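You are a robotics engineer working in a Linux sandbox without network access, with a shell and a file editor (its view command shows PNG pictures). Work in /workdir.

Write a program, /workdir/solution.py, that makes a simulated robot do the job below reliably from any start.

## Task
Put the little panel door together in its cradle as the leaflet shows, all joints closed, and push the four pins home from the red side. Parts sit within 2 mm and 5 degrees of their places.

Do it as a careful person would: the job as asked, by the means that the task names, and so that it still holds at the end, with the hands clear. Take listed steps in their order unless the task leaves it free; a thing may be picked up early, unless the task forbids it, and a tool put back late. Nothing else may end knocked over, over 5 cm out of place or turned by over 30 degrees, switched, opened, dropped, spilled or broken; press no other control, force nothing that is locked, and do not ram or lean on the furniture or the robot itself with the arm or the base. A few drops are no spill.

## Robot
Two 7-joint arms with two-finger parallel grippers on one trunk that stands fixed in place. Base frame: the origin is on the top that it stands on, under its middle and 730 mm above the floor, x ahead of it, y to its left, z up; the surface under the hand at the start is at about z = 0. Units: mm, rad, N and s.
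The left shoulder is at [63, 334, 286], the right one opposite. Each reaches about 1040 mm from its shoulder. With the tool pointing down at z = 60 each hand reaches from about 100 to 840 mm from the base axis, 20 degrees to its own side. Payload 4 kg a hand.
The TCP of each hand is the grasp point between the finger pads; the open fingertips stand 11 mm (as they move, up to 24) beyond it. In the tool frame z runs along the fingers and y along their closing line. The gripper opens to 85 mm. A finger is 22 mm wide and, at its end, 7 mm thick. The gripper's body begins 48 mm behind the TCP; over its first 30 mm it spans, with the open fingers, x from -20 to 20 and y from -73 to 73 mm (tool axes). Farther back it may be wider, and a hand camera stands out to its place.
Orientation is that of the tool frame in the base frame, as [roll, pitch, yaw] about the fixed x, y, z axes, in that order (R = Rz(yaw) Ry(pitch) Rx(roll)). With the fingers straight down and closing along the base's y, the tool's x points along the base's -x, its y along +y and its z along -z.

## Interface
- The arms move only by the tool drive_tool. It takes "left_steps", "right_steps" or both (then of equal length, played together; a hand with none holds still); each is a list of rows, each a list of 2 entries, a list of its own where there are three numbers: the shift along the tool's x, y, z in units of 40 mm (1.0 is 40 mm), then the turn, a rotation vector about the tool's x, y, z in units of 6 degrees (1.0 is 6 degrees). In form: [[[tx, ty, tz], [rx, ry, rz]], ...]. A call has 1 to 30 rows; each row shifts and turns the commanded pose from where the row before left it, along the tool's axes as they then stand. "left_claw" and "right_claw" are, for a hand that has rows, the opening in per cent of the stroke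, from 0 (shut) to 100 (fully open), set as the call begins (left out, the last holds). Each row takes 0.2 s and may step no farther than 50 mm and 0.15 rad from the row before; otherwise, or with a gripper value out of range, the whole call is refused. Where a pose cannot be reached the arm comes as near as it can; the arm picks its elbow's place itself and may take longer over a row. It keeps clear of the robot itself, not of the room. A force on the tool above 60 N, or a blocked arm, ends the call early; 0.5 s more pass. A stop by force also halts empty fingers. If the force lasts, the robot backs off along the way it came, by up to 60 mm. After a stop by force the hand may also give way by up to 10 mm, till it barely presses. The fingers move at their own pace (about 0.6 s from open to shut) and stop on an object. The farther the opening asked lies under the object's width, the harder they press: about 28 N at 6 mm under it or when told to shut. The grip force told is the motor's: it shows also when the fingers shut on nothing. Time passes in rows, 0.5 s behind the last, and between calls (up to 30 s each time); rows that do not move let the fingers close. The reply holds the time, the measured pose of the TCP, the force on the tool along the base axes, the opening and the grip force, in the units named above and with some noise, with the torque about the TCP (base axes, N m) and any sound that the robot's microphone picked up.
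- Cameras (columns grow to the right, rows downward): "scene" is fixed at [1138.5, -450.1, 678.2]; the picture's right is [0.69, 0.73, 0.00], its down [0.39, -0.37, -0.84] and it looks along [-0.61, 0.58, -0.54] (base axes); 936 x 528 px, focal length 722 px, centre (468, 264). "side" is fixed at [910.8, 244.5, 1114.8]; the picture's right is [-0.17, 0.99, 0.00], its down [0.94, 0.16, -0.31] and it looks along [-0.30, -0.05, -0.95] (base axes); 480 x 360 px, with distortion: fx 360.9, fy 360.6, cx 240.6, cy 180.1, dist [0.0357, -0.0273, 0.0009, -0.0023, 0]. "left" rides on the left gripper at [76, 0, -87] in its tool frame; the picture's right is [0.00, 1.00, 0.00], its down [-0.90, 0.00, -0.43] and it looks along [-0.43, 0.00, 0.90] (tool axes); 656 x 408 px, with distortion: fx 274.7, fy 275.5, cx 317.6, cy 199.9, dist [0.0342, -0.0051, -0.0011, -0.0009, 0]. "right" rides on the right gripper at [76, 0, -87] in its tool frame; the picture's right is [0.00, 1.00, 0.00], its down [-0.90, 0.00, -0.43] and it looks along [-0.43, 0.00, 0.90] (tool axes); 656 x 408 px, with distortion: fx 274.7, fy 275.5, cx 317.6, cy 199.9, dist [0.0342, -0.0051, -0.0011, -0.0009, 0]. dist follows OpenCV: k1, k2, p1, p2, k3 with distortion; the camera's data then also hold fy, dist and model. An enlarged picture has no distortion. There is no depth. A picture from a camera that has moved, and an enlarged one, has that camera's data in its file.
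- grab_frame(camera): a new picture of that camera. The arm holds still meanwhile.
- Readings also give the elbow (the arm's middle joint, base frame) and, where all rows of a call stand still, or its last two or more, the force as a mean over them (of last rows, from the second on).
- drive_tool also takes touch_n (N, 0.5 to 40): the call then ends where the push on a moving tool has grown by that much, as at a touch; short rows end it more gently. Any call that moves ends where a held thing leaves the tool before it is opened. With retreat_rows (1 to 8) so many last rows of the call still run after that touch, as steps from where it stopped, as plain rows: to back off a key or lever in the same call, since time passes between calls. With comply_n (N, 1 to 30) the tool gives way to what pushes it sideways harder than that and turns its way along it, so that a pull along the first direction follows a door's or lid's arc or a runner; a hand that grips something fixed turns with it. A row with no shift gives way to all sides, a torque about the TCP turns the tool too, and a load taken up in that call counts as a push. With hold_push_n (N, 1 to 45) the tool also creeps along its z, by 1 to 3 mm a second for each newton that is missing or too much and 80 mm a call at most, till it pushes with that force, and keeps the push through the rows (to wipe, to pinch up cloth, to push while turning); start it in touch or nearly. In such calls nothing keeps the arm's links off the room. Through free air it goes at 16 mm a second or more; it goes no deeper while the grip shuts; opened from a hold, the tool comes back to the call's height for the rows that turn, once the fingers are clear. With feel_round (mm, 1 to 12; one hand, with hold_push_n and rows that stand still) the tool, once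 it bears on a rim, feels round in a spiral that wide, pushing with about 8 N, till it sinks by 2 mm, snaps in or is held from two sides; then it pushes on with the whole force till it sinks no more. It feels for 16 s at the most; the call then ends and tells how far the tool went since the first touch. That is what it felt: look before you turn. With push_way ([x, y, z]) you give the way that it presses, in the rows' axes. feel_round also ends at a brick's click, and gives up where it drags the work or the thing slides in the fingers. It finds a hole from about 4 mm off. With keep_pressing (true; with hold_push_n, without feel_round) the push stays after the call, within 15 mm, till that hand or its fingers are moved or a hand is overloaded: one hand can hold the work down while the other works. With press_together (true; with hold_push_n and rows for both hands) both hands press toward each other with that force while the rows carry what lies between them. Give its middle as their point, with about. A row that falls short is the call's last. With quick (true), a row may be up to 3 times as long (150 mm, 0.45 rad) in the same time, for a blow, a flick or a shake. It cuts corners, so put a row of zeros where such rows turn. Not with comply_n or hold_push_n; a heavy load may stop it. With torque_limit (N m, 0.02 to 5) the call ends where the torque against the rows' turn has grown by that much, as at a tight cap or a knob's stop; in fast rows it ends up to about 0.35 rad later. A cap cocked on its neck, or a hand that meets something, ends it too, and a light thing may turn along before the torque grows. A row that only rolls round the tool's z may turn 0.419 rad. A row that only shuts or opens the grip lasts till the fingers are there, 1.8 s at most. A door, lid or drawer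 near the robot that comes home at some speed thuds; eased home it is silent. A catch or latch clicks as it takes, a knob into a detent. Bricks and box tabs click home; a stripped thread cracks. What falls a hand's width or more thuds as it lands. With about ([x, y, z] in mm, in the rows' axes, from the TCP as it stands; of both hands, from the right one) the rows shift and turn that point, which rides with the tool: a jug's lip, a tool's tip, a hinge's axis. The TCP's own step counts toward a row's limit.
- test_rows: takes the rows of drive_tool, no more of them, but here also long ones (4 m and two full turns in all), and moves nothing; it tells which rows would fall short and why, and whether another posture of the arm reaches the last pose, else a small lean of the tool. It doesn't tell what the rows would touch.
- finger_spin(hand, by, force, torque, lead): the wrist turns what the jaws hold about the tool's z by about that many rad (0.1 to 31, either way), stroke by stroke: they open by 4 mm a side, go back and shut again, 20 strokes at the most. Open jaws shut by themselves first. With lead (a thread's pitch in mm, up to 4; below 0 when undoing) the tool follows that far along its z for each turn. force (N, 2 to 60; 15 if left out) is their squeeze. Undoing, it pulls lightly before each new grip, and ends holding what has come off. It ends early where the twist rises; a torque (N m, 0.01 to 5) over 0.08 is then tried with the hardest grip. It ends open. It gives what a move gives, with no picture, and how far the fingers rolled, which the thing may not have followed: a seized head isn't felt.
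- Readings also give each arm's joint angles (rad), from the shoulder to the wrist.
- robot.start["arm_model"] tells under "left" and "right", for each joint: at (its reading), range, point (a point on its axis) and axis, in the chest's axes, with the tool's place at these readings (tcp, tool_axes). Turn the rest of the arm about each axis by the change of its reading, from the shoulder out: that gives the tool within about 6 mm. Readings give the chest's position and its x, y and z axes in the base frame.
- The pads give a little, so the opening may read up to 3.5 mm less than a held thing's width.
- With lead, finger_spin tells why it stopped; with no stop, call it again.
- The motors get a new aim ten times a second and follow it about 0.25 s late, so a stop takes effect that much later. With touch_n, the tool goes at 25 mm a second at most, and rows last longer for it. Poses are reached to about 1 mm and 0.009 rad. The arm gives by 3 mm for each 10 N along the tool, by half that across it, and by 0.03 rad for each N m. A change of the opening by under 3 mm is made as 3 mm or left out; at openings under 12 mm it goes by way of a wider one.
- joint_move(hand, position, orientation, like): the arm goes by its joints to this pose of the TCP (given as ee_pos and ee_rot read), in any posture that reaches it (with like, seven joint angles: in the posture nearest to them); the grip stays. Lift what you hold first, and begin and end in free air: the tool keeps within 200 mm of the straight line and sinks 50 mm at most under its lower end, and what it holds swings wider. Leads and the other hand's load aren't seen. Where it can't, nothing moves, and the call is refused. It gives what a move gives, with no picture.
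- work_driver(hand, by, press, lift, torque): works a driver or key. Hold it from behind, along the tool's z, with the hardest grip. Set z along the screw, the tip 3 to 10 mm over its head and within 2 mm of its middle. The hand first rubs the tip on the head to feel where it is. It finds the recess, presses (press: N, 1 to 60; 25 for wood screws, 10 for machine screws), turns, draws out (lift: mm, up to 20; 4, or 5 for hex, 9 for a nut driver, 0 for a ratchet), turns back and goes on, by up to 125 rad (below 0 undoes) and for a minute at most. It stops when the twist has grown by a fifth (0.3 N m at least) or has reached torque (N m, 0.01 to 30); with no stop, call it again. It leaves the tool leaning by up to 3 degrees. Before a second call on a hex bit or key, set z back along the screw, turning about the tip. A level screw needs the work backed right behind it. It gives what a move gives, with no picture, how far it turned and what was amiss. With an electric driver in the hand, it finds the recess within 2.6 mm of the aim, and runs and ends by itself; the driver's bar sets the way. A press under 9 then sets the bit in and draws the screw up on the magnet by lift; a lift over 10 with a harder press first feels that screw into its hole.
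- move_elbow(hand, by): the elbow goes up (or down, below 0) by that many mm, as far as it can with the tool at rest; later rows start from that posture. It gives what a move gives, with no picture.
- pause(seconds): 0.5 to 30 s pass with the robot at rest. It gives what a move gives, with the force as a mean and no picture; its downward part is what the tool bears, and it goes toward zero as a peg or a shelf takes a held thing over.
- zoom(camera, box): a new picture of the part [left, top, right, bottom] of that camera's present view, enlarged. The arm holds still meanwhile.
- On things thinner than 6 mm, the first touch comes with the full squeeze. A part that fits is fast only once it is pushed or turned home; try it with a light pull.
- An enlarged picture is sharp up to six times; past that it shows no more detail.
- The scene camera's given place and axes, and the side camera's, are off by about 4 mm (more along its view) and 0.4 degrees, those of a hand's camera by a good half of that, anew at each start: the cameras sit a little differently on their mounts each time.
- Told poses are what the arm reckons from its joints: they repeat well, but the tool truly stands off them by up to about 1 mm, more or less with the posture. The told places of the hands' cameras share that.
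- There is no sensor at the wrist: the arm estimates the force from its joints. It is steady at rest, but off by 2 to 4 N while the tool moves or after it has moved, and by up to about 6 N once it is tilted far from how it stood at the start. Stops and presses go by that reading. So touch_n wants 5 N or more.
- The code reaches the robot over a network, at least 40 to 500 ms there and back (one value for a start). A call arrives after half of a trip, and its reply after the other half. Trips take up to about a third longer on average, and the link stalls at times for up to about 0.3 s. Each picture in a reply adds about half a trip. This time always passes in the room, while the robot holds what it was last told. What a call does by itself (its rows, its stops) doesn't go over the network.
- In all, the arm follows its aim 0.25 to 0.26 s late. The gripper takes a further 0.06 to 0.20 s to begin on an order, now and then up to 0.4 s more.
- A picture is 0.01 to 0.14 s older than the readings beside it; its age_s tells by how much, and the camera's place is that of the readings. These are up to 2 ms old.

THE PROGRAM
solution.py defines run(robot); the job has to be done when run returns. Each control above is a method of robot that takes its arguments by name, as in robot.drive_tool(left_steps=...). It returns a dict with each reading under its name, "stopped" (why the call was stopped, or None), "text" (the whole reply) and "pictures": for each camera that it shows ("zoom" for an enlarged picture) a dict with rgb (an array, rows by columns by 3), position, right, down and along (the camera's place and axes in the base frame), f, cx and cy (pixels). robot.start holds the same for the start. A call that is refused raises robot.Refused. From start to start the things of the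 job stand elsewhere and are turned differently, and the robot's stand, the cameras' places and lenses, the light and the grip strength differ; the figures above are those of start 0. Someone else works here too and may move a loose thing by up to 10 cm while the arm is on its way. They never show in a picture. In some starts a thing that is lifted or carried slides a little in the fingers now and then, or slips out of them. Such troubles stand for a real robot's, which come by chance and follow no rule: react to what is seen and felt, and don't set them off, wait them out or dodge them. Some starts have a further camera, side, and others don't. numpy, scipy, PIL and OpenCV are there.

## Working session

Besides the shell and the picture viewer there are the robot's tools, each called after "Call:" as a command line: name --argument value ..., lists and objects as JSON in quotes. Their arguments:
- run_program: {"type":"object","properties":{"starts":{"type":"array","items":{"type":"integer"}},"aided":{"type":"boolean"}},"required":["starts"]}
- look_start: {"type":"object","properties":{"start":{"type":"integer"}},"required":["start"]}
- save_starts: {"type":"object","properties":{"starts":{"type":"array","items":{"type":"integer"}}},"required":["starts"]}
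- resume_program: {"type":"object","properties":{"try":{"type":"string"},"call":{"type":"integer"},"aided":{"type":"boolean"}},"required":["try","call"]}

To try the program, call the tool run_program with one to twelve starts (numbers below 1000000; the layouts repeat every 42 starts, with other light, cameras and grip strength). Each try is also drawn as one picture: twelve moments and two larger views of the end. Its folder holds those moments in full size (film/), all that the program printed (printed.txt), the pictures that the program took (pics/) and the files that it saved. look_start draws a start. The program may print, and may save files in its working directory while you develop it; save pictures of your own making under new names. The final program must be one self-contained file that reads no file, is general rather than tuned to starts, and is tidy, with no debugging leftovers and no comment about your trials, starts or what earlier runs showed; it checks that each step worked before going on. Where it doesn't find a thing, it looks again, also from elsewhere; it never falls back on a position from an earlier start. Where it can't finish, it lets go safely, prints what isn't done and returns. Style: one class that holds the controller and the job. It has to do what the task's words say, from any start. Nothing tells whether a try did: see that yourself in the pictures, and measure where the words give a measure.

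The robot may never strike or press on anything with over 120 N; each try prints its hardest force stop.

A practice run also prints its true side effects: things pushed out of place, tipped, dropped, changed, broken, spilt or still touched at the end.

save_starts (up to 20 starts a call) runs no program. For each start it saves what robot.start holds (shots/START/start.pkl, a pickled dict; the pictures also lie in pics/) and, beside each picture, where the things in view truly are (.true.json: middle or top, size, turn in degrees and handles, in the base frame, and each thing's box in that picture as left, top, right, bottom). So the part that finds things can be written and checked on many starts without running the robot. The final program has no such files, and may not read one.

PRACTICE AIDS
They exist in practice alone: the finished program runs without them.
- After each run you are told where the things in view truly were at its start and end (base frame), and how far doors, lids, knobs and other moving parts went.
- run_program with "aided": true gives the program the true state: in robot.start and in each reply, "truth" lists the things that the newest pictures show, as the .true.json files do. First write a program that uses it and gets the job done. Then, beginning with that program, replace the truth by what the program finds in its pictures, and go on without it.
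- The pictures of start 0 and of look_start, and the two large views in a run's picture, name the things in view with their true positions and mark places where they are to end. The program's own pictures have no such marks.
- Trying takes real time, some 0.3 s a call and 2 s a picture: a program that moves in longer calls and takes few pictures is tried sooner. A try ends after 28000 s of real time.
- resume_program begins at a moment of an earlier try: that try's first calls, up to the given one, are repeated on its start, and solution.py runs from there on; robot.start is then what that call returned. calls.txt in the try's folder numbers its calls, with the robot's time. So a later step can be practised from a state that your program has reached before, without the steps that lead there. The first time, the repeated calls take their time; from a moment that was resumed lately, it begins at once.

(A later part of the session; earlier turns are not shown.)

```bash
cd /workdir && cat dev/e_motion.py dev/f_survey.py
```

```text
# ---------------------------------------------------------------- the controller and the job

BACK = 100.0    # how far behind a grasp the open hand starts and ends
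HOVER = 30.0    # how far short of its way in a carried part arrives
STROKE = 10.0    # how far the door's top may be made to lean
ROOMS = 0.8, -1.5    # the least room round the hand that a plan may leave, and as a last resort
LYING, UPRIGHT, TALLEST = 45.0, 175.0, 265.0    # how high things may stand that have not been found


def other_hand(hand):
    return HANDS[hand == "left"]


class Stuck(Exception):
    """The job cannot go on."""


class DoorJob:
    SWIVELS = np.array([0, 0.25, -0.25, 0.5, -0.5, 0.8, -0.8])

    def __init__(self, robot):
        self.robot = robot
        self.reading = start = robot.start
        chest = pose(np.array(start["chest axes"]).T, start["chest position"])
        self.arms = {hand: arm_from_model(start["arm_model"][hand], chest) for hand in HANDS}
        self.lens = start["pictures"]
        self.mount = {hand: inverse(self.tool(hand)) @ camera_pose(self.lens[hand]) for hand in HANDS}
        self.mount_fix, self.registered = {camera: pose() for camera in self.lens}, False
        self.held = {hand: None for hand in HANDS}
        self.things, self.cradle, self.boards = [], None, ()
        self.steps, self.doubted, self.reviewed = job_steps(), False, False
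        self.failed, self.least_room = {hand: [] for hand in HANDS}, ROOMS[0]
        self.unknown_height = TALLEST
        self.walls = np.array([wall(0 * X, -X, 50)] + [wall(0 * X, unit((-1, s, 0)), 305) for s in (-1, 1)])

    # ------------------------------------------------------------ readings

    def tool(self, hand):
        return pose(Rotation.from_euler("xyz", self.reading[hand + "_ee_rot"]).as_matrix(),
                    self.reading[hand + "_ee_pos"])

    def joints(self, hand):
        return np.array(self.reading[hand + "_joint angles"])

    def opening(self, hand):
        return float(np.clip(self.reading[hand + "_opening"], 0, 85))

    def force(self, hand):
        return np.array(self.reading[hand + "_ft_force"])

    def note(self, reading):
        """Takes in a reply and moves what the hands hold along with them."""
        self.reading = reading
        for hand, hold in self.held.items():
            if hold:
                hold.part.T = trued(self.tool(hand) @ hold.in_tool)
        return reading

    # ------------------------------------------------------------ moving

    def drive(self, hand, poses, opening=None, start=None, **options):
        """Drives through the poses, one row each; tells whether all rows ran."""
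        poses = [self.tool(hand) if start is None else start, *poses]
        steps = [inverse(A) @ B for A, B in zip(poses, poses[1:])]
        rows = [[list(step[:3, 3] / 40), list(turn_of(step[:3, :3]) / (6 * DEG))] for step in steps]
        if opening is not None:
            options[hand + "_claw"] = float(np.clip(opening / 0.85, 0, 100))
        for first in range(0, len(rows), 30):
            if self.note(self.robot.drive_tool(**{hand + "_steps": rows[first:first + 30]}, **options))["stopped"]:
                return False
        return True

    def move(self, hand, T, speed=30.0, **options):
        """Moves straight to T, easing in and out, by at most speed mm a row."""
        start = self.tool(hand)
        distance, angle = apart(start, T)
        rows = int(np.ceil(1.4 * max(distance / speed, angle / (speed * 0.004), 0.5)))
        share = np.arange(1, rows + 1) / rows
        return self.drive(hand, between(start, T, share - np.sin(2 * np.pi * share) * 0.06), **options)

    def set_opening(self, hand, opening):
        self.drive(hand, [self.tool(hand)], opening)

    def obstacles(self, hand, *leave_out):
        """The boxes of the room and of the known things, but for those left out and what the hand holds."""
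        held = [self.held[hand].part] if self.held[hand] else []
        return np.concatenate([ROOM, self.walls, self.screens(*leave_out, *held)])

    def traffic(self, hand):
        """What a travelling hand keeps clear of besides: the other arm, and things that have not been found."""
        other = other_hand(hand)
        return np.concatenate([[box(3000, 3000, (0, self.unknown_height))],
                               grown(placed(self.tool(other), self.load_boxes(other)), 4),
                               grown(link_boxes(self.arms[other], self.joints(other)), 15)])

    def load_boxes(self, hand):
        """The hand with what it holds, in the tool's frame."""
        hold = self.held[hand]
        return np.concatenate([hand_boxes(self.opening(hand))]
                              + ([placed(hold.in_tool, hold.part.shape.boxes)] if hold else []))

    def reach(self, hand, stations, fixed, near=None):
        """For runs of tool poses (n, stations, 4, 4), the best posture at the first and its cost."""
        arm = self.arms[hand]
        q, room = postures(arm, stations[:, :, None], self.SWIVELS)
        room = np.where(np.abs(q - q[:, :1]).max((1, 3)) < 1.3, room.min(1), -1)
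        cost = np.where(room > 0.1, 6 * np.maximum(0.4 - room, 0) + 0.8 * self.SWIVELS ** 2, np.inf)
        if near is not None:
            cost += 0.25 * np.abs(q[:, 0] - near).max(-1)
        i, j = np.nonzero(np.isfinite(cost))
        if len(i):
            gap = clearance(link_boxes(arm, q[i, :, j]), fixed, 40).min(-1)
            cost[i, j] += np.where(gap > 5, (40 - gap) / 40, np.inf)
        best = cost.argmin(1)
        each = np.arange(len(best))
        return q[each, 0, best], cost[each, best]

    def off_table(self, points):
        """How far the points lie outside the strip of table that the two boards span."""
        start, end = (board.T[:2, 3] for board in self.boards)
        along = np.clip((points[..., :2] - start) @ (end - start) / np.sum((end - start) ** 2), 0, 1)
        return np.maximum(np.linalg.norm(points[..., :2] - start - along[..., None] * (end - start), axis=-1) - 120, 0)

    def route(self, hand, goal):
        """Postures to pass on a free way to the goal posture, or None."""
        arm, load, groups = self.arms[hand], self.load_boxes(hand), (self.obstacles(hand), self.traffic(hand))
        start, rng = self.joints(hand), np.random.default_rng(0)

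        def gaps(q):
            moving = placed(forward(arm, q)[0], load), link_boxes(arm, q)
            return np.stack([clearance(boxes, fixed) for boxes, fixed in product(moving, groups)], -1)

        def free(a, b, margin):
            q = np.linspace(a, b, 3 + int(np.abs(b - a) @ (45, 45, 35, 35, 25, 25, 8)))
            gap, T = gaps(q), forward(arm, q)[0]
            way = np.r_[0, np.cumsum(np.linalg.norm(np.diff(apply(T, 100 * np.eye(3)), axis=0), axis=-1).max(-1))][:, None]
            wanted = np.minimum(gap[0] + margin / 360 * way, gap[-1] + margin / 360 * (way[-1] - way)) - 2
            return (gap >= np.minimum(wanted, margin)).all()

        def raised(q):
            T = forward(arm, q)[0]
            return ([track(arm, q, shifted(T, rise * Z)) for rise in (30, 70, 160)]
                    + [q - (0, lift, 0, 0, 0, 0, 0) for lift in (0.1, 0.25, 0.55)]
                    + [np.r_[q[0], 0.1, 0, 1.3, 0, 1.6, q[6]]])

        def lowered(share, rise):
            q = start + share * (goal - start)
            return track(arm, q, pose(forward(arm, q)[0][:3, :3], (1 - share, share) @ ends + rise * Z))

        def lengths_of(nodes):
            """The length of the leg between each two postures; a load makes high and outlying legs count more."""
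            legs, exposure = nodes - nodes[:, None], 0.0
            if self.held[hand]:
                way = forward(arm, nodes[:, None] + np.linspace(0.1, 0.9, 5)[:, None, None, None] * legs)[0][..., :3, 3]
                exposure = np.mean(np.maximum(way[..., 2] - ends[:, 2].max(), 0) / 100 + self.off_table(way) / 50, 0)
            return np.abs(legs).max(-1) * (1 + exposure) + 0.3

        ends = forward(arm, [start, goal])[0][:, :3, 3]
        if lengths_of(np.array([start, goal]))[0, 1] < np.abs(goal - start).max() + 0.6 and free(start, goal, 18):
            return [goal]
        nodes = raised(start) + raised(goal)
        if self.held[hand]:
            nodes += [lowered(share, rise) for share in (0.25, 0.5, 0.75) for rise in (0, 60, 130)]
        nodes = np.r_[nodes, rng.choice(nodes, 50) + rng.normal(size=(50, 7)) * rng.uniform(0.05, 0.4, (50, 1))]
        inside_limits = ((nodes > arm.limits[:, 0] + 0.05) & (nodes < arm.limits[:, 1] - 0.05)).all(1)
        nodes = np.r_[[start, goal], nodes[inside_limits & (gaps(nodes) > 18).all(1)][:40]]
        for margin in (18, 7):
            lengths, passed = lengths_of(nodes), set()
            while (toward := dijkstra(lengths, indices=1, return_predecessors=True)[1])[0] >= 0:
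                path = [0]
                while path[-1] != 1:
                    path.append(toward[path[-1]])
                for i, j in set(zip(path, path[1:])) - passed:
                    lengths[i, j] = lengths[j, i] = lengths[i, j] * free(nodes[i], nodes[j], margin)
                    passed.add((i, j))
                if lengths[path[:-1], path[1:]].all():
                    return list(nodes[path[1:]])
        return None

    def swing(self, hand, goal):
        """Turns the joints to the goal posture, in legs that each keep near a straight line."""
        arm, start = self.arms[hand], self.joints(hand)
        T = forward(arm, np.linspace(start, goal, 15))[0]
        way = T[:, :3, 3]
        if (np.linalg.norm(way - np.linspace(way[0], way[-1], 15), axis=1).max() < 130
                and way[:, 2].min() > way[[0, -1], 2].min() - 35):
            try:
                return not self.note(self.robot.joint_move(
                    hand=hand, position=list(way[-1]), like=list(goal),
                    orientation=list(Rotation.from_matrix(T[-1, :3, :3]).as_euler("xyz"))))["stopped"]
            except self.robot.Refused:
                log("refused", hand, start, goal, way[0], way[-1])
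                if np.abs(goal - start).max() < 0.7:
                    rows = 2 + int(np.abs(goal - start) @ (30, 30, 25, 25, 15, 15, 12))
                    arrived = self.drive(hand, forward(arm, np.linspace(start, goal, rows)[1:])[0], start=T[0])
                    return arrived and apart(self.tool(hand), T[-1])[0] < 15
        return self.swing(hand, (start + goal) / 2) and self.swing(hand, goal)

    def travel(self, hand, T, q):
        """Brings the tool to T in about the posture q; tells whether it got there."""
        way = self.route(hand, track(self.arms[hand], q, T))
        return way is not None and all(self.swing(hand, goal) for goal in way)

    def travel_to_any(self, hand, poses, penalty=0.0):
        """Travels to whichever of the poses is free and easiest to reach."""
        fixed = np.concatenate([self.obstacles(hand), self.traffic(hand)])
        q, cost = self.reach(hand, poses[:, None], fixed, self.joints(hand))
        cost += penalty + np.where(clearance(placed(poses, self.load_boxes(hand)), fixed) > 20, 0, np.inf)
        return any(self.travel(hand, poses[i], q[i]) for i in np.argsort(cost)[:4] if np.isfinite(cost[i]))

    def park(self, hand):
        side = 1 if hand == "left" else -1
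        poses = pose(pointing_down(np.arange(12) * 30 * DEG), (400, side * 590, 420))
        return apart(self.tool(hand), poses[0])[0] < 30 or self.travel_to_any(hand, poses)

    # ------------------------------------------------------------ looking

    def zoom(self, camera, T, centre, radius):
        """A picture from the camera, which stands at T, enlarged round the ball that is given."""
        lens, p = self.lens[camera], apply(inverse(T), centre)
        size, depth = np.array(lens["rgb"].shape[1::-1], float), max(p[2], 30)
        half = size / 2 * np.clip(2 * lens["f"] * radius / depth / size[1], 1 / 6, 1)
        middle = np.clip(lens["f"] * p[:2] / depth + (lens["cx"], lens["cy"]), half, size - half)
        return self.robot.zoom(camera=camera, box=list(np.r_[middle - half, middle + half]))["pictures"]["zoom"]

    def shoot(self, hand, centre, radius):
        """A view from the hand's camera as it stands."""
        picture = self.zoom(hand, self.tool(hand) @ self.mount[hand], centre, radius)
        other = other_hand(hand)
        return view_of(picture, self.mount_fix[hand], np.concatenate(
            [placed(self.tool(hand), finger_boxes(self.opening(hand))), placed(self.tool(other), hand_boxes(self.opening(other)))]))

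    def face(self, hand, centre, distance, toward):
        """Takes the camera to about that distance from centre, that way; tells whether it could."""
        poses, penalty = [], []
        for lean, scale in product((1, 0.6), (1, 0.85, 1.2)):
            way = unit(Z + lean * (unit(toward) - Z))
            eye = centre + way * distance * scale
            for pitch, side in ((12, 0), (0, 0), (25, 0), (12, 18), (12, -18)):
                yaw = np.arange(18) * 20 * DEG
                R = frame(-way, pointing_down(yaw)[..., 1]) @ turn((side * DEG, pitch * DEG, 0))
                poses.append(pose(R, eye - R @ self.mount[hand][:3, 3]))
                penalty.append(np.full(18, 3 * (1 - lean) + 3 * abs(scale - 1) + 0.02 * (abs(pitch - 12) + abs(side))))
        return self.travel_to_any(hand, np.concatenate(poses), np.concatenate(penalty))

    def look(self, hand, centre, radius, distance, toward=Z):
        return self.shoot(hand, centre, radius) if self.face(hand, centre, distance, toward) else None


    def looks_round(self, hand, centre, radius, distance, lean, headings):
        """Pictures of a place from these compass headings, each leaning that many degrees off the vertical."""
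        ways = [turn(h * DEG * Z) @ (np.sin(lean * DEG), 0, np.cos(lean * DEG)) for h in headings]
        return [view for view in (self.look(hand, centre, radius, distance, way) for way in ways) if view]

    def screens(self, *leave_out):
        return boxes_of([t for t in self.things if not among(t, leave_out)])

    def nearer_hand(self, point):
        return min(HANDS, key=lambda hand: np.linalg.norm(point - self.arms[hand].shoulder))

    def use(self, hand):
        """Gets the other hand out of this one's way."""
        self.park(other_hand(hand))

    # ------------------------------------------------------------ the survey

    def find_landmarks(self):
        """Finds the cradle, the two boards and the leaflet in wide pictures."""
        rounds = [("left", (560, 480), (540, 180), (380, 250)), ("right", (520, -110), (290, -170)),
                  ("left", (700, 300), (450, 650), (450, 0)), ("right", (450, 60), (600, -300), (200, -350))]
        found, views = {}, {hand: [] for hand in HANDS}
        for number, (hand, *spots) in enumerate(rounds):
            self.use(hand)
            views[hand] += [v for v in (self.look(hand, np.r_[spot, 0], 900, 500) for spot in spots) if v]
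            for kind in LANDMARK_EDGES:
                if kind not in found and (number or kind != "stile board"):
                    best = find_standing(kind, views[hand], list(found.values()))
                    log(kind, hand, vars(best).get("share"), best.score)
                    if best.score > (4.5 if kind == "leaflet" else 6) and best.share > 0.52:
                        found[kind] = best
            if len(found) == len(LANDMARK_EDGES):
                return found
        raise Stuck("cannot find the " + " or the ".join(set(LANDMARK_EDGES) - set(found)))

    def align_camera(self, hand, mark):
        """Finds how the camera truly sits on the hand, from pictures of a landmark at three rolls of the wrist."""
        poses = pose(pointing_down(np.arange(12) * 30 * DEG), mark.T[:3, 3] + 270 * Z)
        rolls, views = postures(self.arms[hand], poses, 0)[0][:, 6], []
        for roll in np.array([2.3, 0.2, -1.9]) * np.sign(self.joints(hand)[6]):
            if self.travel_to_any(hand, poses, 3 * np.abs(rolls - roll)):
                views.append(self.shoot(hand, mark.T[:3, 3] + 30 * Z, 170))
        if len(views) < 3:
            views += self.looks_round(hand, mark.T[:3, 3] + 30 * Z, 170, 330, 25, (90, 180, 270))
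        options = [thing(mark.kind, mark.T @ pose(turn(angle * Z))) for angle in (0, np.pi)]
        for option in options:
            option.fix = calibrate(option, views, self.screens(mark))
            for view in views:
                view.T = view.told @ option.fix
            option.share = edge_support([option], views, self.screens(mark))[0]
        best = max(options, key=lambda option: option.share)
        log("calibrated", hand, [o.share for o in options], best.fix[:3, 3])
        mark.T, self.mount_fix[hand] = best.T, best.fix
        for view in views:
            view.T = view.told @ best.fix
        return views

    def inspect(self, hand, part, views):
        """Looks at a stile or rail till it is clear what it is and where its groove lies."""
        length = part.T[:3, 0 if part.kind == "stile" else 2]
        sides = [s * axis for axis in part.T[:3, :3].T for s in (1, -1) if abs(axis @ length) < 0.5 and abs(axis[2]) < 0.75]
        sides.sort(key=lambda side: side @ (part.T[:3, 3] - self.arms[hand].shoulder))
        ways = [(unit(side * (1, 1, 0)) + slant * length) * (1, 1, 0) + rise * Z
                for rise, slant in ((1.1, 0), (1.4, 0.8), (1.4, -0.8)) for side in sides]
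        views = list(views) if part.kind == "stile" else []
        while True:
            best, lead = identify(part, views, self.screens(part))
            log("identify", best.kind, best.T[:3, 3], best.T[:3, 2], lead, len(views))
            if lead > 1.2 and len(views) > 1 or not ways:
                break
            view = self.look(hand, part.T[:3, 3], part.shape.radius + 20, 230, ways.pop(0))
            if view:
                views.append(view)
                fit([part], views, self.screens(part), loose(part, 1.5, 1.5))
        vars(part).update(vars(best))

    def missing(self):
        """How many of each family of parts are still to be found."""
        lack = Counter(family(place.kind) for step in self.steps for place in step)
        return lack - Counter(family(t.kind) for t in self.things)

    def forget(self, part):
        self.things = [t for t in self.things if t is not part]

    def update(self, hand, views, centre, families):
        """Forgets the loose parts that the views show to be gone, and finds missing ones of these families."""
        for part in [part for part in self.loose_parts() if np.linalg.norm(part.T[:3, 3] - centre) < 220]:
            seen, screens = thing(part.kind, part.T), self.screens(part)
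            if refit([seen], views, screens, [loose(part, 2, 2)]) < 0.3 and edge_support([part], views, screens)[1] > 40:
                log("gone", part.kind, part.T[:3, 3])
                self.forget(part)
                families = [*families, family(part.kind)]
        before = len(self.things)
        for name in ("panel", "stile", "rail", "pin"):
            if name == "panel" and name in families and self.missing()[name]:
                self.things += find_panels(self.boards[1], views, self.things)
            lack = self.missing()[name] * (name in families)
            if lack and name == "pin":
                self.things += find_pins(lack, views, self.things)
            elif lack:
                self.things += find_wooden("end rail" if name == "rail" else name, lack, views, self.things, centre, 450)
        self.unknown_height = LYING
        for part in self.things[before:]:
            log("found", part.kind, part.T[:3, 3], part.share, part.amount, part.colour)
            if family(part.kind) in ("stile", "rail"):
                self.inspect(hand, part, views)

    def search(self, near, families, most=20, views=None):
        """Looks for missing parts round near and then further afield; tells whether any turned up."""
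        start, end = (board.T[:3, 3] for board in self.boards)
        side = 190 * unit(np.cross(Z, end - start))
        spots = [start + along * (end - start) + across * side
                 for along, across in product(np.linspace(-0.25, 1.25, 6), (-1, 0, 1))]
        near, lack = near * (1, 1, 0), self.missing().total()
        spots = sorted((s for s in spots if np.linalg.norm(s - near) > 90), key=lambda s: np.linalg.norm(s - near))
        views = views or {hand: [] for hand in HANDS}
        for spot in [near, *spots][:most]:
            if not set(families) & set(self.missing()):
                break
            hand, self.unknown_height = self.nearer_hand(spot), UPRIGHT
            log("search", hand, spot, self.missing())
            self.use(hand)
            more = self.looks_round(hand, spot + 15 * Z, 190, 340, 25, range(30, 360, 72 if spot is near else 120))
            views[hand] = (views[hand] + more)[-9:]
            keep("search", (views[hand], [(t.kind, t.T) for t in self.things], spot))
            self.update(hand, views[hand], spot, families)
        return self.missing().total() < lack

    def fence_in(self, leaflet):
        """Keeps the arms off the wall behind the leaflet, and off whatever lies beyond the two boards."""
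        start, end = (board.T[:3, 3] for board in self.boards)
        along, back = unit(end - start), leaflet.T[:3, 1]
        axes = np.array([back, np.cross(Z, along), *(board.T[:3, k] for board in self.boards for k in (0, 1))])
        back = unit(np.round(0.7 * axes @ back) @ axes * (1, 1, 0))
        self.walls = np.array([wall(leaflet.T[:3, 3], back, 310), wall(start, -along, 400, TALLEST),
                               wall(end, along, 400, TALLEST)])

    def survey(self):
        """Finds everything that the job needs."""
        for hand in HANDS:
            self.move(hand, shifted(self.tool(hand), max(0, 340 - self.tool(hand)[2, 3]) * Z))
        marks = self.find_landmarks()
        self.things, self.cradle = list(marks.values()), marks["cradle"]
        self.boards = marks["stile board"], marks["rail board"]
        self.fence_in(marks["leaflet"])
        for hand, mark, board, families in (("right", self.boards[0], self.boards[0], ("stile", "pin")),
                                            ("left", self.cradle, self.boards[1], ("panel", "rail"))):
            self.unknown_height = UPRIGHT
            self.use(hand)
            self.align_camera(hand, mark)
            views = self.looks_round(hand, board.T[:3, 3] + 15 * Z, 265, 410, 23, range(0, 360, 60))
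            fit([board], views, self.screens(board), freedom(*STANDING))
            keep("board", (views, [(t.kind, t.T) for t in self.things]))
            self.update(hand, views, board.T[:3, 3], families)
            self.search(board.T[:3, 3], families, 5, {hand: views, other_hand(hand): []})

    def find_door(self, hand):
        """Finds the cradle anew, with all that stands in it."""
        door, middle = [self.cradle, *self.placed_parts()], self.cradle.T[:3, 3]
        self.move(hand, shifted(self.tool(hand), 90 * Z))
        self.unknown_height = TALLEST
        views = self.looks_round(hand, middle, 330, 520, 18, (0, 120, 240)) + [self.overview(middle, 330)]
        self.unknown_height = LYING
        found = find_standing("cradle", views, [t for t in self.things if not among(t, door)])
        log("door found", vars(found).get("T"), found.score, vars(found).get("share"))
        if found.score < 4:
            raise Stuck("cannot find the cradle again")
        nudge(door, step_to(self.cradle.T, found.T))
```

```bash
cd /workdir && cat dev/g_plan.py dev/y_debug.py
```

```text
    # ------------------------------------------------------------ planning

    def placed_parts(self):
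        return [place.part for step in self.steps for place in step if place.part]

    def loose_parts(self):
        return [t for t in self.things if t.kind in GRASPS and not among(t, self.placed_parts())]

    def stop_at(self, place):
        """A place in the door as the end of a leg: the bottom stile's goes by the cradle, the others by that stile."""
        first = self.steps[0][0]
        door = self.cradle.T if place is first or not first.part else first.part.T @ inverse(first.T)
        return stop_on(door @ place.T, door[:3, :3] @ place.out * (place.depth + HOVER), place=place)

    def access(self, hand, part, stop, other=None, crowd=NO_BOXES):
        """For each grasp, the best tool pose to take the part at this stop or to leave it there, and its cost.

        The part comes or goes along the vector stop.out; the open hand comes or goes along its own axis.
        Given the access at the leg's other end, only the grasps that are best there are weighed.
        """
        table = other.table if other else GRASPS[part.kind]
        costs = other.total if other else table.cost
        wanted = np.argsort(costs)[:min(150 if other and not stop.place else len(costs), np.isfinite(costs).sum())]
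        fixed = np.concatenate([self.obstacles(hand, part), crowd])
        poses = (stop.T @ np.array(part.shape.same))[None] @ table.G[wanted, None]
        wrist = poses[..., :3, 3] - self.arms[hand].hand * poses[..., :3, 2]
        possible = (wrist[..., 2] > 50) & (poses[..., 2, 2] < (0.6 if stop.aloft else 0.1))
        possible &= np.linalg.norm(wrist - self.arms[hand].shoulder, axis=-1) < self.arms[hand].upper + self.arms[hand].fore
        cost, posture = np.full(poses.shape[:2], np.inf), np.zeros(poses.shape[:2] + (7,))
        for width in np.unique(table.width[wanted]):
            i, j = np.nonzero(possible & (table.width[wanted] == width)[:, None])
            shut, wide = hand_boxes(width), hand_boxes(width + 7)
            room = np.full(len(i), 12.0)
            for boxes, back, share, slack in ((wide[[0, 6]], 0, 0, 0), (wide, 0, 0, 0), (shut, 0, 0, 0), (wide, 30, 0, 1),
                                              (wide, 65, 0, 2), (wide, BACK, 0, 12), (shut, 0, 0.3, 0),
                                              (shut, 0, 0.65, 1), (shut, 0, 1, 2)):
                if len(i):
                    tool = shifted(poses[i, j] @ pose(p=-back * Z), share * stop.out)
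                    room = np.minimum(room, clearance(placed(tool, boxes), fixed, 12 + slack) - slack)
                    i, j, room = (a[room > self.least_room] for a in (i, j, room))
            if len(i):
                at = poses[i, j]
                posture[i, j], cost[i, j] = self.reach(
                    hand, np.stack([at, at @ pose(p=-BACK * Z), shifted(at, stop.out)], 1), fixed)
                cost[i, j] += 4 * np.exp((0.8 - room) / 1.5) + 0.1 * (12 - room) + self.blindness(hand, stop, at)
                for tool in self.failed[hand]:
                    cost[i, j] += 4 * (np.linalg.norm(apply(at, [0 * Z, -60 * Z, 60 * X]) - apply(tool, [0 * Z, -60 * Z, 60 * X]),
                                                      axis=-1).max(-1) < 25)
        best = (np.arange(len(wanted)), cost.argmin(1))
        found = Record(hand=hand, stop=stop, table=table, cost=np.full(len(costs), np.inf), tool=np.zeros((len(costs), 4, 4)),
                       q=np.zeros((len(costs), 7)))
        found.cost[wanted], found.tool[wanted], found.q[wanted] = cost[best], poses[best], posture[best]
        found.total = table.cost + found.cost
        return found

    def blindness(self, hand, stop, tools):
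        """The cost of tool poses from which the camera cannot see the part's leading end go in."""
        if not stop.place:
            return 0.0
        if stop.place.kind in ("stile", "panel"):
            return 1.5 * (1 + tools[:, 2, 2])
        tip = apply(stop.T, (0, 0, -PIN_END if stop.place.kind == "pin" else -RAIL_END))
        p = apply(inverse(tools @ self.mount[hand]), [tip, tip - 30 * unit(stop.out)])
        off = np.abs(np.arctan2(p[..., 1], p[..., 2]) + 5 * DEG) / DEG
        return np.clip((off[:, 0] - 22) / 10, 0, 3) + np.clip((off[:, 1] - 32) / 4, 0, 6)

    @np.errstate(invalid="ignore")
    def leg(self, part, take, put):
        """The best grasp for one hand's move of the part from one stop to the next."""
        k = (take.total + put.cost).argmin()
        ends = [Record(**vars(end.stop), tool=end.tool[k], q=end.q[k]) for end in (take, put)]
        return Record(part=part, hand=take.hand, cost=take.total[k] + put.cost[k], take=ends[0], put=ends[1],
                      width=take.table.width[k], terms=(take.total[k] - take.cost[k], take.cost[k], put.cost[k]))

    def stop_of(self, part):
        """Where the part lies, with the way along which it lifts clear of what is round it."""
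        if part.out is not None:
            return stop_on(part.T, part.out)
        fixed = self.screens(part)
        upright = max((s * part.T[:3, k] for k in range(3) for s in (1, -1)), key=lambda axis: axis[2])
        ways = [upright if part.kind == "panel" else Z] + [unit(Z + lean * turn(k * np.pi / 4 * Z) @ X)
                                                           for lean in (0.3, 0.8) for k in range(8)]
        here, rise = clearance(boxes_of([part]), fixed), np.arange(4, 200, 6.0)
        options = []
        for way in ways:
            gaps = clearance(placed(shifted(part.T, rise[:, None] * way), part.shape.boxes), fixed)
            end = next(iter(np.nonzero((gaps > 15) & (rise > 50))[0]), len(rise) - 1)
            options.append((max(min(here, 0) - gaps[:end + 1].min() - 1, 0), rise[end] * way))
        snag, out = min(options, key=lambda option: option[0])
        return stop_on(part.T, out, snag=snag)

    def takes(self, part):
        """Each hand's access to the part where it lies."""
        stop = self.stop_of(part)
        return [self.access(hand, part, stop) for hand in HANDS]

    def rests(self, part, tipped=False, others=0):
        """For each way to lay the part on a board or its rack, the roomiest stop, or so many other free ones."""
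        form, length, rng = part.shape, X if part.kind == "stile" else Z, np.random.default_rng(0)
        for at in PANEL_STANDS if part.kind == "panel" and not (tipped or others) else ():
            T = self.boards[1].T @ pose(p=at) @ PANEL_IN_STAND
            if clearance(placed(T, form.boxes), self.screens(part, self.boards[1])) > 0:
                yield stop_on(T, 60 * Z)
        levels = (0,) if part.kind == "pin" or tipped else (0, 1)
        for board, level, (up, tip), yaw in product(self.boards, levels, RESTS_ON[part.kind], np.arange(12) * 30 * DEG):
            R, under = turn(yaw * Z) @ frame(up, length).T, board.shape.boxes[level]
            slack = under[3, :2] - 12 - 15 * tipped - 0.45 * form.radius * np.abs(R @ length)[:2]
            if slack.min() < 0 or bool(tip) != tipped:
                continue
            spots = list(product(*(np.linspace(-s, s, 1 + int(s / 10)) for s in slack), [under[3, 2]]))
            poses = board.T @ pose(R, under[:3, 3] + spots - (form.corners @ R[2]).min() * Z)
            around = np.concatenate([self.screens(part, board), boxes_of([board])[level + 1:]])
            room = clearance(placed(poses, form.boxes), around, 60)
            free = np.nonzero(room > 10)[0]
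            best = free[np.argsort(0.04 * np.linalg.norm(poses[free, :3, 3], axis=1) - room[free])]
            edge = pose(p=(-18 * np.sign(tip), -9, 0))
            for i in rng.permutation(best[1:])[:others] if others else best[:1]:
                yield stop_on(poses[i] @ edge @ pose(turn(tip * DEG * Z)) @ inverse(edge), 55 * Z, after=poses[i])

    def meetings(self, part):
        """Stops in the air where one hand can pass a stile to the other."""
        for ahead, yaw, roll in product((480, 600), np.arange(6) * 30 * DEG, np.arange(8) * 45 * DEG):
            if part.kind == "stile":
                yield stop_on(pose(turn(yaw * Z) @ turn(roll * X), (ahead, 0, 370)), Z, aloft=True)

    def detours(self, part, takes, puts, stops):
        """Plans in two legs by way of one of the stops."""
        for stop in stops:
            lying = stop_on(stop.after, stop.out, aloft=stop.aloft)
            seconds = [self.leg(part, self.access(put.hand, part, lying, put), put) for put in puts]
            for second, take in product(sorted(seconds, key=lambda leg: leg.cost)[:2], takes):
                if np.isfinite(second.cost) and not (stop.aloft and take.hand == second.hand):
                    crowd = NO_BOXES
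                    if stop.aloft:
                        crowd = grown(np.concatenate([
                            placed(second.take.tool @ pose(p=-np.arange(0, BACK + 1, 50)[:, None] * Z),
                                   hand_boxes(second.width + 45)).reshape(-1, 4, 4),
                            link_boxes(self.arms[second.hand], second.take.q)]), 15)
                    yield [self.leg(part, take, self.access(take.hand, part, stop, take, crowd)), second]

    def present_hold(self, hand):
        """The access to a part that the hand holds already."""
        hold, free = self.held[hand], np.zeros(1)
        return Record(hand=hand, stop=stop_on(hold.part.T, Z), cost=free, total=free,
                      tool=self.tool(hand)[None], q=self.joints(hand)[None],
                      table=Record(G=inverse(hold.in_tool)[None], width=np.array([hold.width]), cost=free))

    def plan(self, places):
        """The cheapest legs that bring a part to one of the places, or None."""
        def cost(legs):
            return sum(leg.cost + 2 for leg in legs) + 3 * legs[0].take.snag

        stops = [self.stop_at(place) for place in places]
        for self.least_room in ROOMS:
            takes = [(self.held[hand].part, [self.present_hold(hand)]) for hand in HANDS if self.held[hand]]
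            takes = takes or [(part, self.takes(part)) for part in self.loose_parts()
                              if any(place.kind == part.kind for place in places)]
            plans = [[self.leg(part, take, self.access(take.hand, part, stop, take))] for part, options in takes
                     for take, stop in product(options, stops) if stop.place.kind == part.kind]
            for limit, ways, *more in ((11, self.rests), (30, self.meetings), (22, self.rests, True),
                                       (30, self.rests, False, 4), (30, self.rests, True, 4)):
                for part, options in takes:
                    options = [take for take in options if np.isfinite(take.cost).any()]
                    if options and min(map(cost, plans), default=np.inf) > limit:
                        puts = [self.access(hand, part, stop) for hand, stop in product(HANDS, stops)
                                if stop.place.kind == part.kind]
                        plans += self.detours(part, options, puts, ways(part, *more))
            if np.isfinite(min(map(cost, plans), default=np.inf)):
                return min(plans, key=cost)
        return None

    def plan_aside(self, part, takes):
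        """The cheapest leg that lays the part on a board, as a list of one, or None."""
        legs = [self.leg(part, take, self.access(take.hand, part, stop, take))
                for take, stop in product(takes, self.rests(part))]
        return sorted((leg for leg in legs if np.isfinite(leg.cost)), key=lambda leg: leg.cost)[:1]


import pickle as _pk, os as _os, time as _tm
np.set_printoptions(precision=2, suppress=True, linewidth=200, legacy="1.25")
_KEPT, _CALLS, _N = {}, [0], [0]
def _fmt(a):
    if isinstance(a, (float, np.floating)): return "%.2f" % a
    if isinstance(a, (list, tuple)): return "(" + " ".join(map(_fmt, a)) + ")"
    if isinstance(a, np.ndarray) and a.shape == (6,): return _fmt(a[:3]) + _fmt(a[3:] / DEG)
    if isinstance(a, np.ndarray) and a.ndim == 1: return "[" + " ".join("%.1f" % v for v in a) + "]"
    return str(a)
def log(*a):
    with open("log.txt", "a") as f: f.write("%d " % _CALLS[0] + " ".join(map(_fmt, a)) + "\n")
def _strip(x):
    if isinstance(x, Record) and hasattr(x, "rgb"): return Record(**{**vars(x), "cache": {}})
    if isinstance(x, (list, tuple)): return type(x)(map(_strip, x))
    return x
def keep(key, x):
    _N[0] += 1
    _pk.dump(_strip(x), open("%s_%03d.pkl" % (key, _CALLS[0]), "wb"))
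def picture(tag, v, things):
    im = v.rgb.copy()
    for t in things:
        line = outline(v, t, boxes_of([o for o in things if o is not t]))
        for u in line.uv: cv2.circle(im, tuple(np.round(u * 8).astype(int)), 7, (0, 255, 255) if t.kind in GRASPS else (60, 60, 255), -1, cv2.LINE_AA, 3)
    cv2.imwrite("o_%03d_%s.jpg" % (_CALLS[0], tag), im[..., ::-1])
def spy(job, tag, centre=None, radius=170):
    p = job.scene; C = camera_pose(p)
    c = apply(inverse(C), apply(job.cradle.T, (0, 0, 130)) if centre is None else centre)
    m = p["f"] * c[:2] / c[2] + (p["cx"], p["cy"]); h = p["f"] * radius / c[2] * np.array((1.5, 1))
    size = np.array(p["rgb"].shape[1::-1]); h = np.minimum(h, size / 2); m = np.clip(m, h, size - h)
    cv2.imwrite("s_%03d_%s.jpg" % (_CALLS[0], tag.replace(" ", "_")), job.robot.zoom(camera="scene", box=list(np.r_[m - h, m + h]))["pictures"]["zoom"]["rgb"][..., ::-1])
def checkpoint(job, name):
    log("CHECKPOINT", name, job.reading["time"])
    _pk.dump({k: _strip(v) for k, v in vars(job).items() if k != "robot"} | {"reading": {k: v for k, v in job.reading.items() if k != "pictures"}}, open("ck_%d.pkl" % _CALLS[0], "wb"))
_TRUTH = []
def truths(job):
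    rows = [(family(t["name"]), np.array(t.get("centre", t.get("top")), float), t.get("tilt"), t.get("yaw")) for t in _TRUTH]
    c = [r for r in rows if r[0] == "cradle"]
    if not c: return ""
    F = inverse(pose(job.cradle.T[:3, :3], c[0][1] - 32 * Z))
    return " ".join("%s%s/%s" % (n[:2], np.round(apply(F, p)).astype(int).tolist(), t) for n, p, t, _ in rows if n != "cradle" and np.linalg.norm(apply(F, p)[:2] / (150, 70)) < 1.2).replace(", ", ",")
_JOB, _TOLD = [], set()
def _watch():
    job = _JOB[0]
    if not job.things or not job.placed_parts() and job.missing(): return
    for t in _TRUTH:
        fam, c = family(t["name"]), np.array(t.get("centre", t.get("top")))
        if fam in ("stile", "rail", "pin", "panel", "cradle"):
            d = min([np.linalg.norm((o.T[:3, 3] - c) * (1, 1, fam != "cradle")) for o in job.things if family(o.kind) == fam] + [999])
            if d > 7 and (fam, *c) not in _TOLD and not any(h and family(h.part.kind) == fam for h in job.held.values()):
                _TOLD.add((fam, *c)); log("TRUTH-OFF", t["name"], c, t.get("yaw"), t.get("tilt"), d)
class _Counted:
    def __init__(s, robot): s._r = robot; s.start = robot.start; s.Refused = robot.Refused
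    def __getattr__(s, n):
        f = getattr(s._r, n)
        def call(**k):
            _CALLS[0] += 1
            if _CALLS[0] > 1100: raise SystemExit("too many calls")
            try: r = f(**k)
            except s.Refused as e:
                log("REFUSED", n, e); raise
            if r.get("truth"):
                _TRUTH[:] = r["truth"]; _watch()
            if r.get("stopped") and "touch_n" not in k: log("STOPPED", n, r["stopped"])
            return r
        return call
def make_job(robot):
    robot = _Counted(robot)
    if robot.start["time"] > 0:
        path = [l for l in open("/workdir/resume.txt").read().split() if "_start%s/" % _os.getcwd().split("start")[-1] in l][-1]
        job = DoorJob.__new__(DoorJob); vars(job).update(_pk.load(open(path, "rb"))); job.robot = robot; job.reading = robot.start
        _CALLS[0] = int(path.split("_")[-1][:-4])
        for t in job.things: t.shape = SHAPES[t.kind]
        job.fence_in(next(t for t in job.things if t.kind == "leaflet"))
        _JOB.append(job)
        return job, True
    job = DoorJob(robot); job.scene = robot.start["pictures"]["scene"]
    _JOB.append(job)
    return job, False
```

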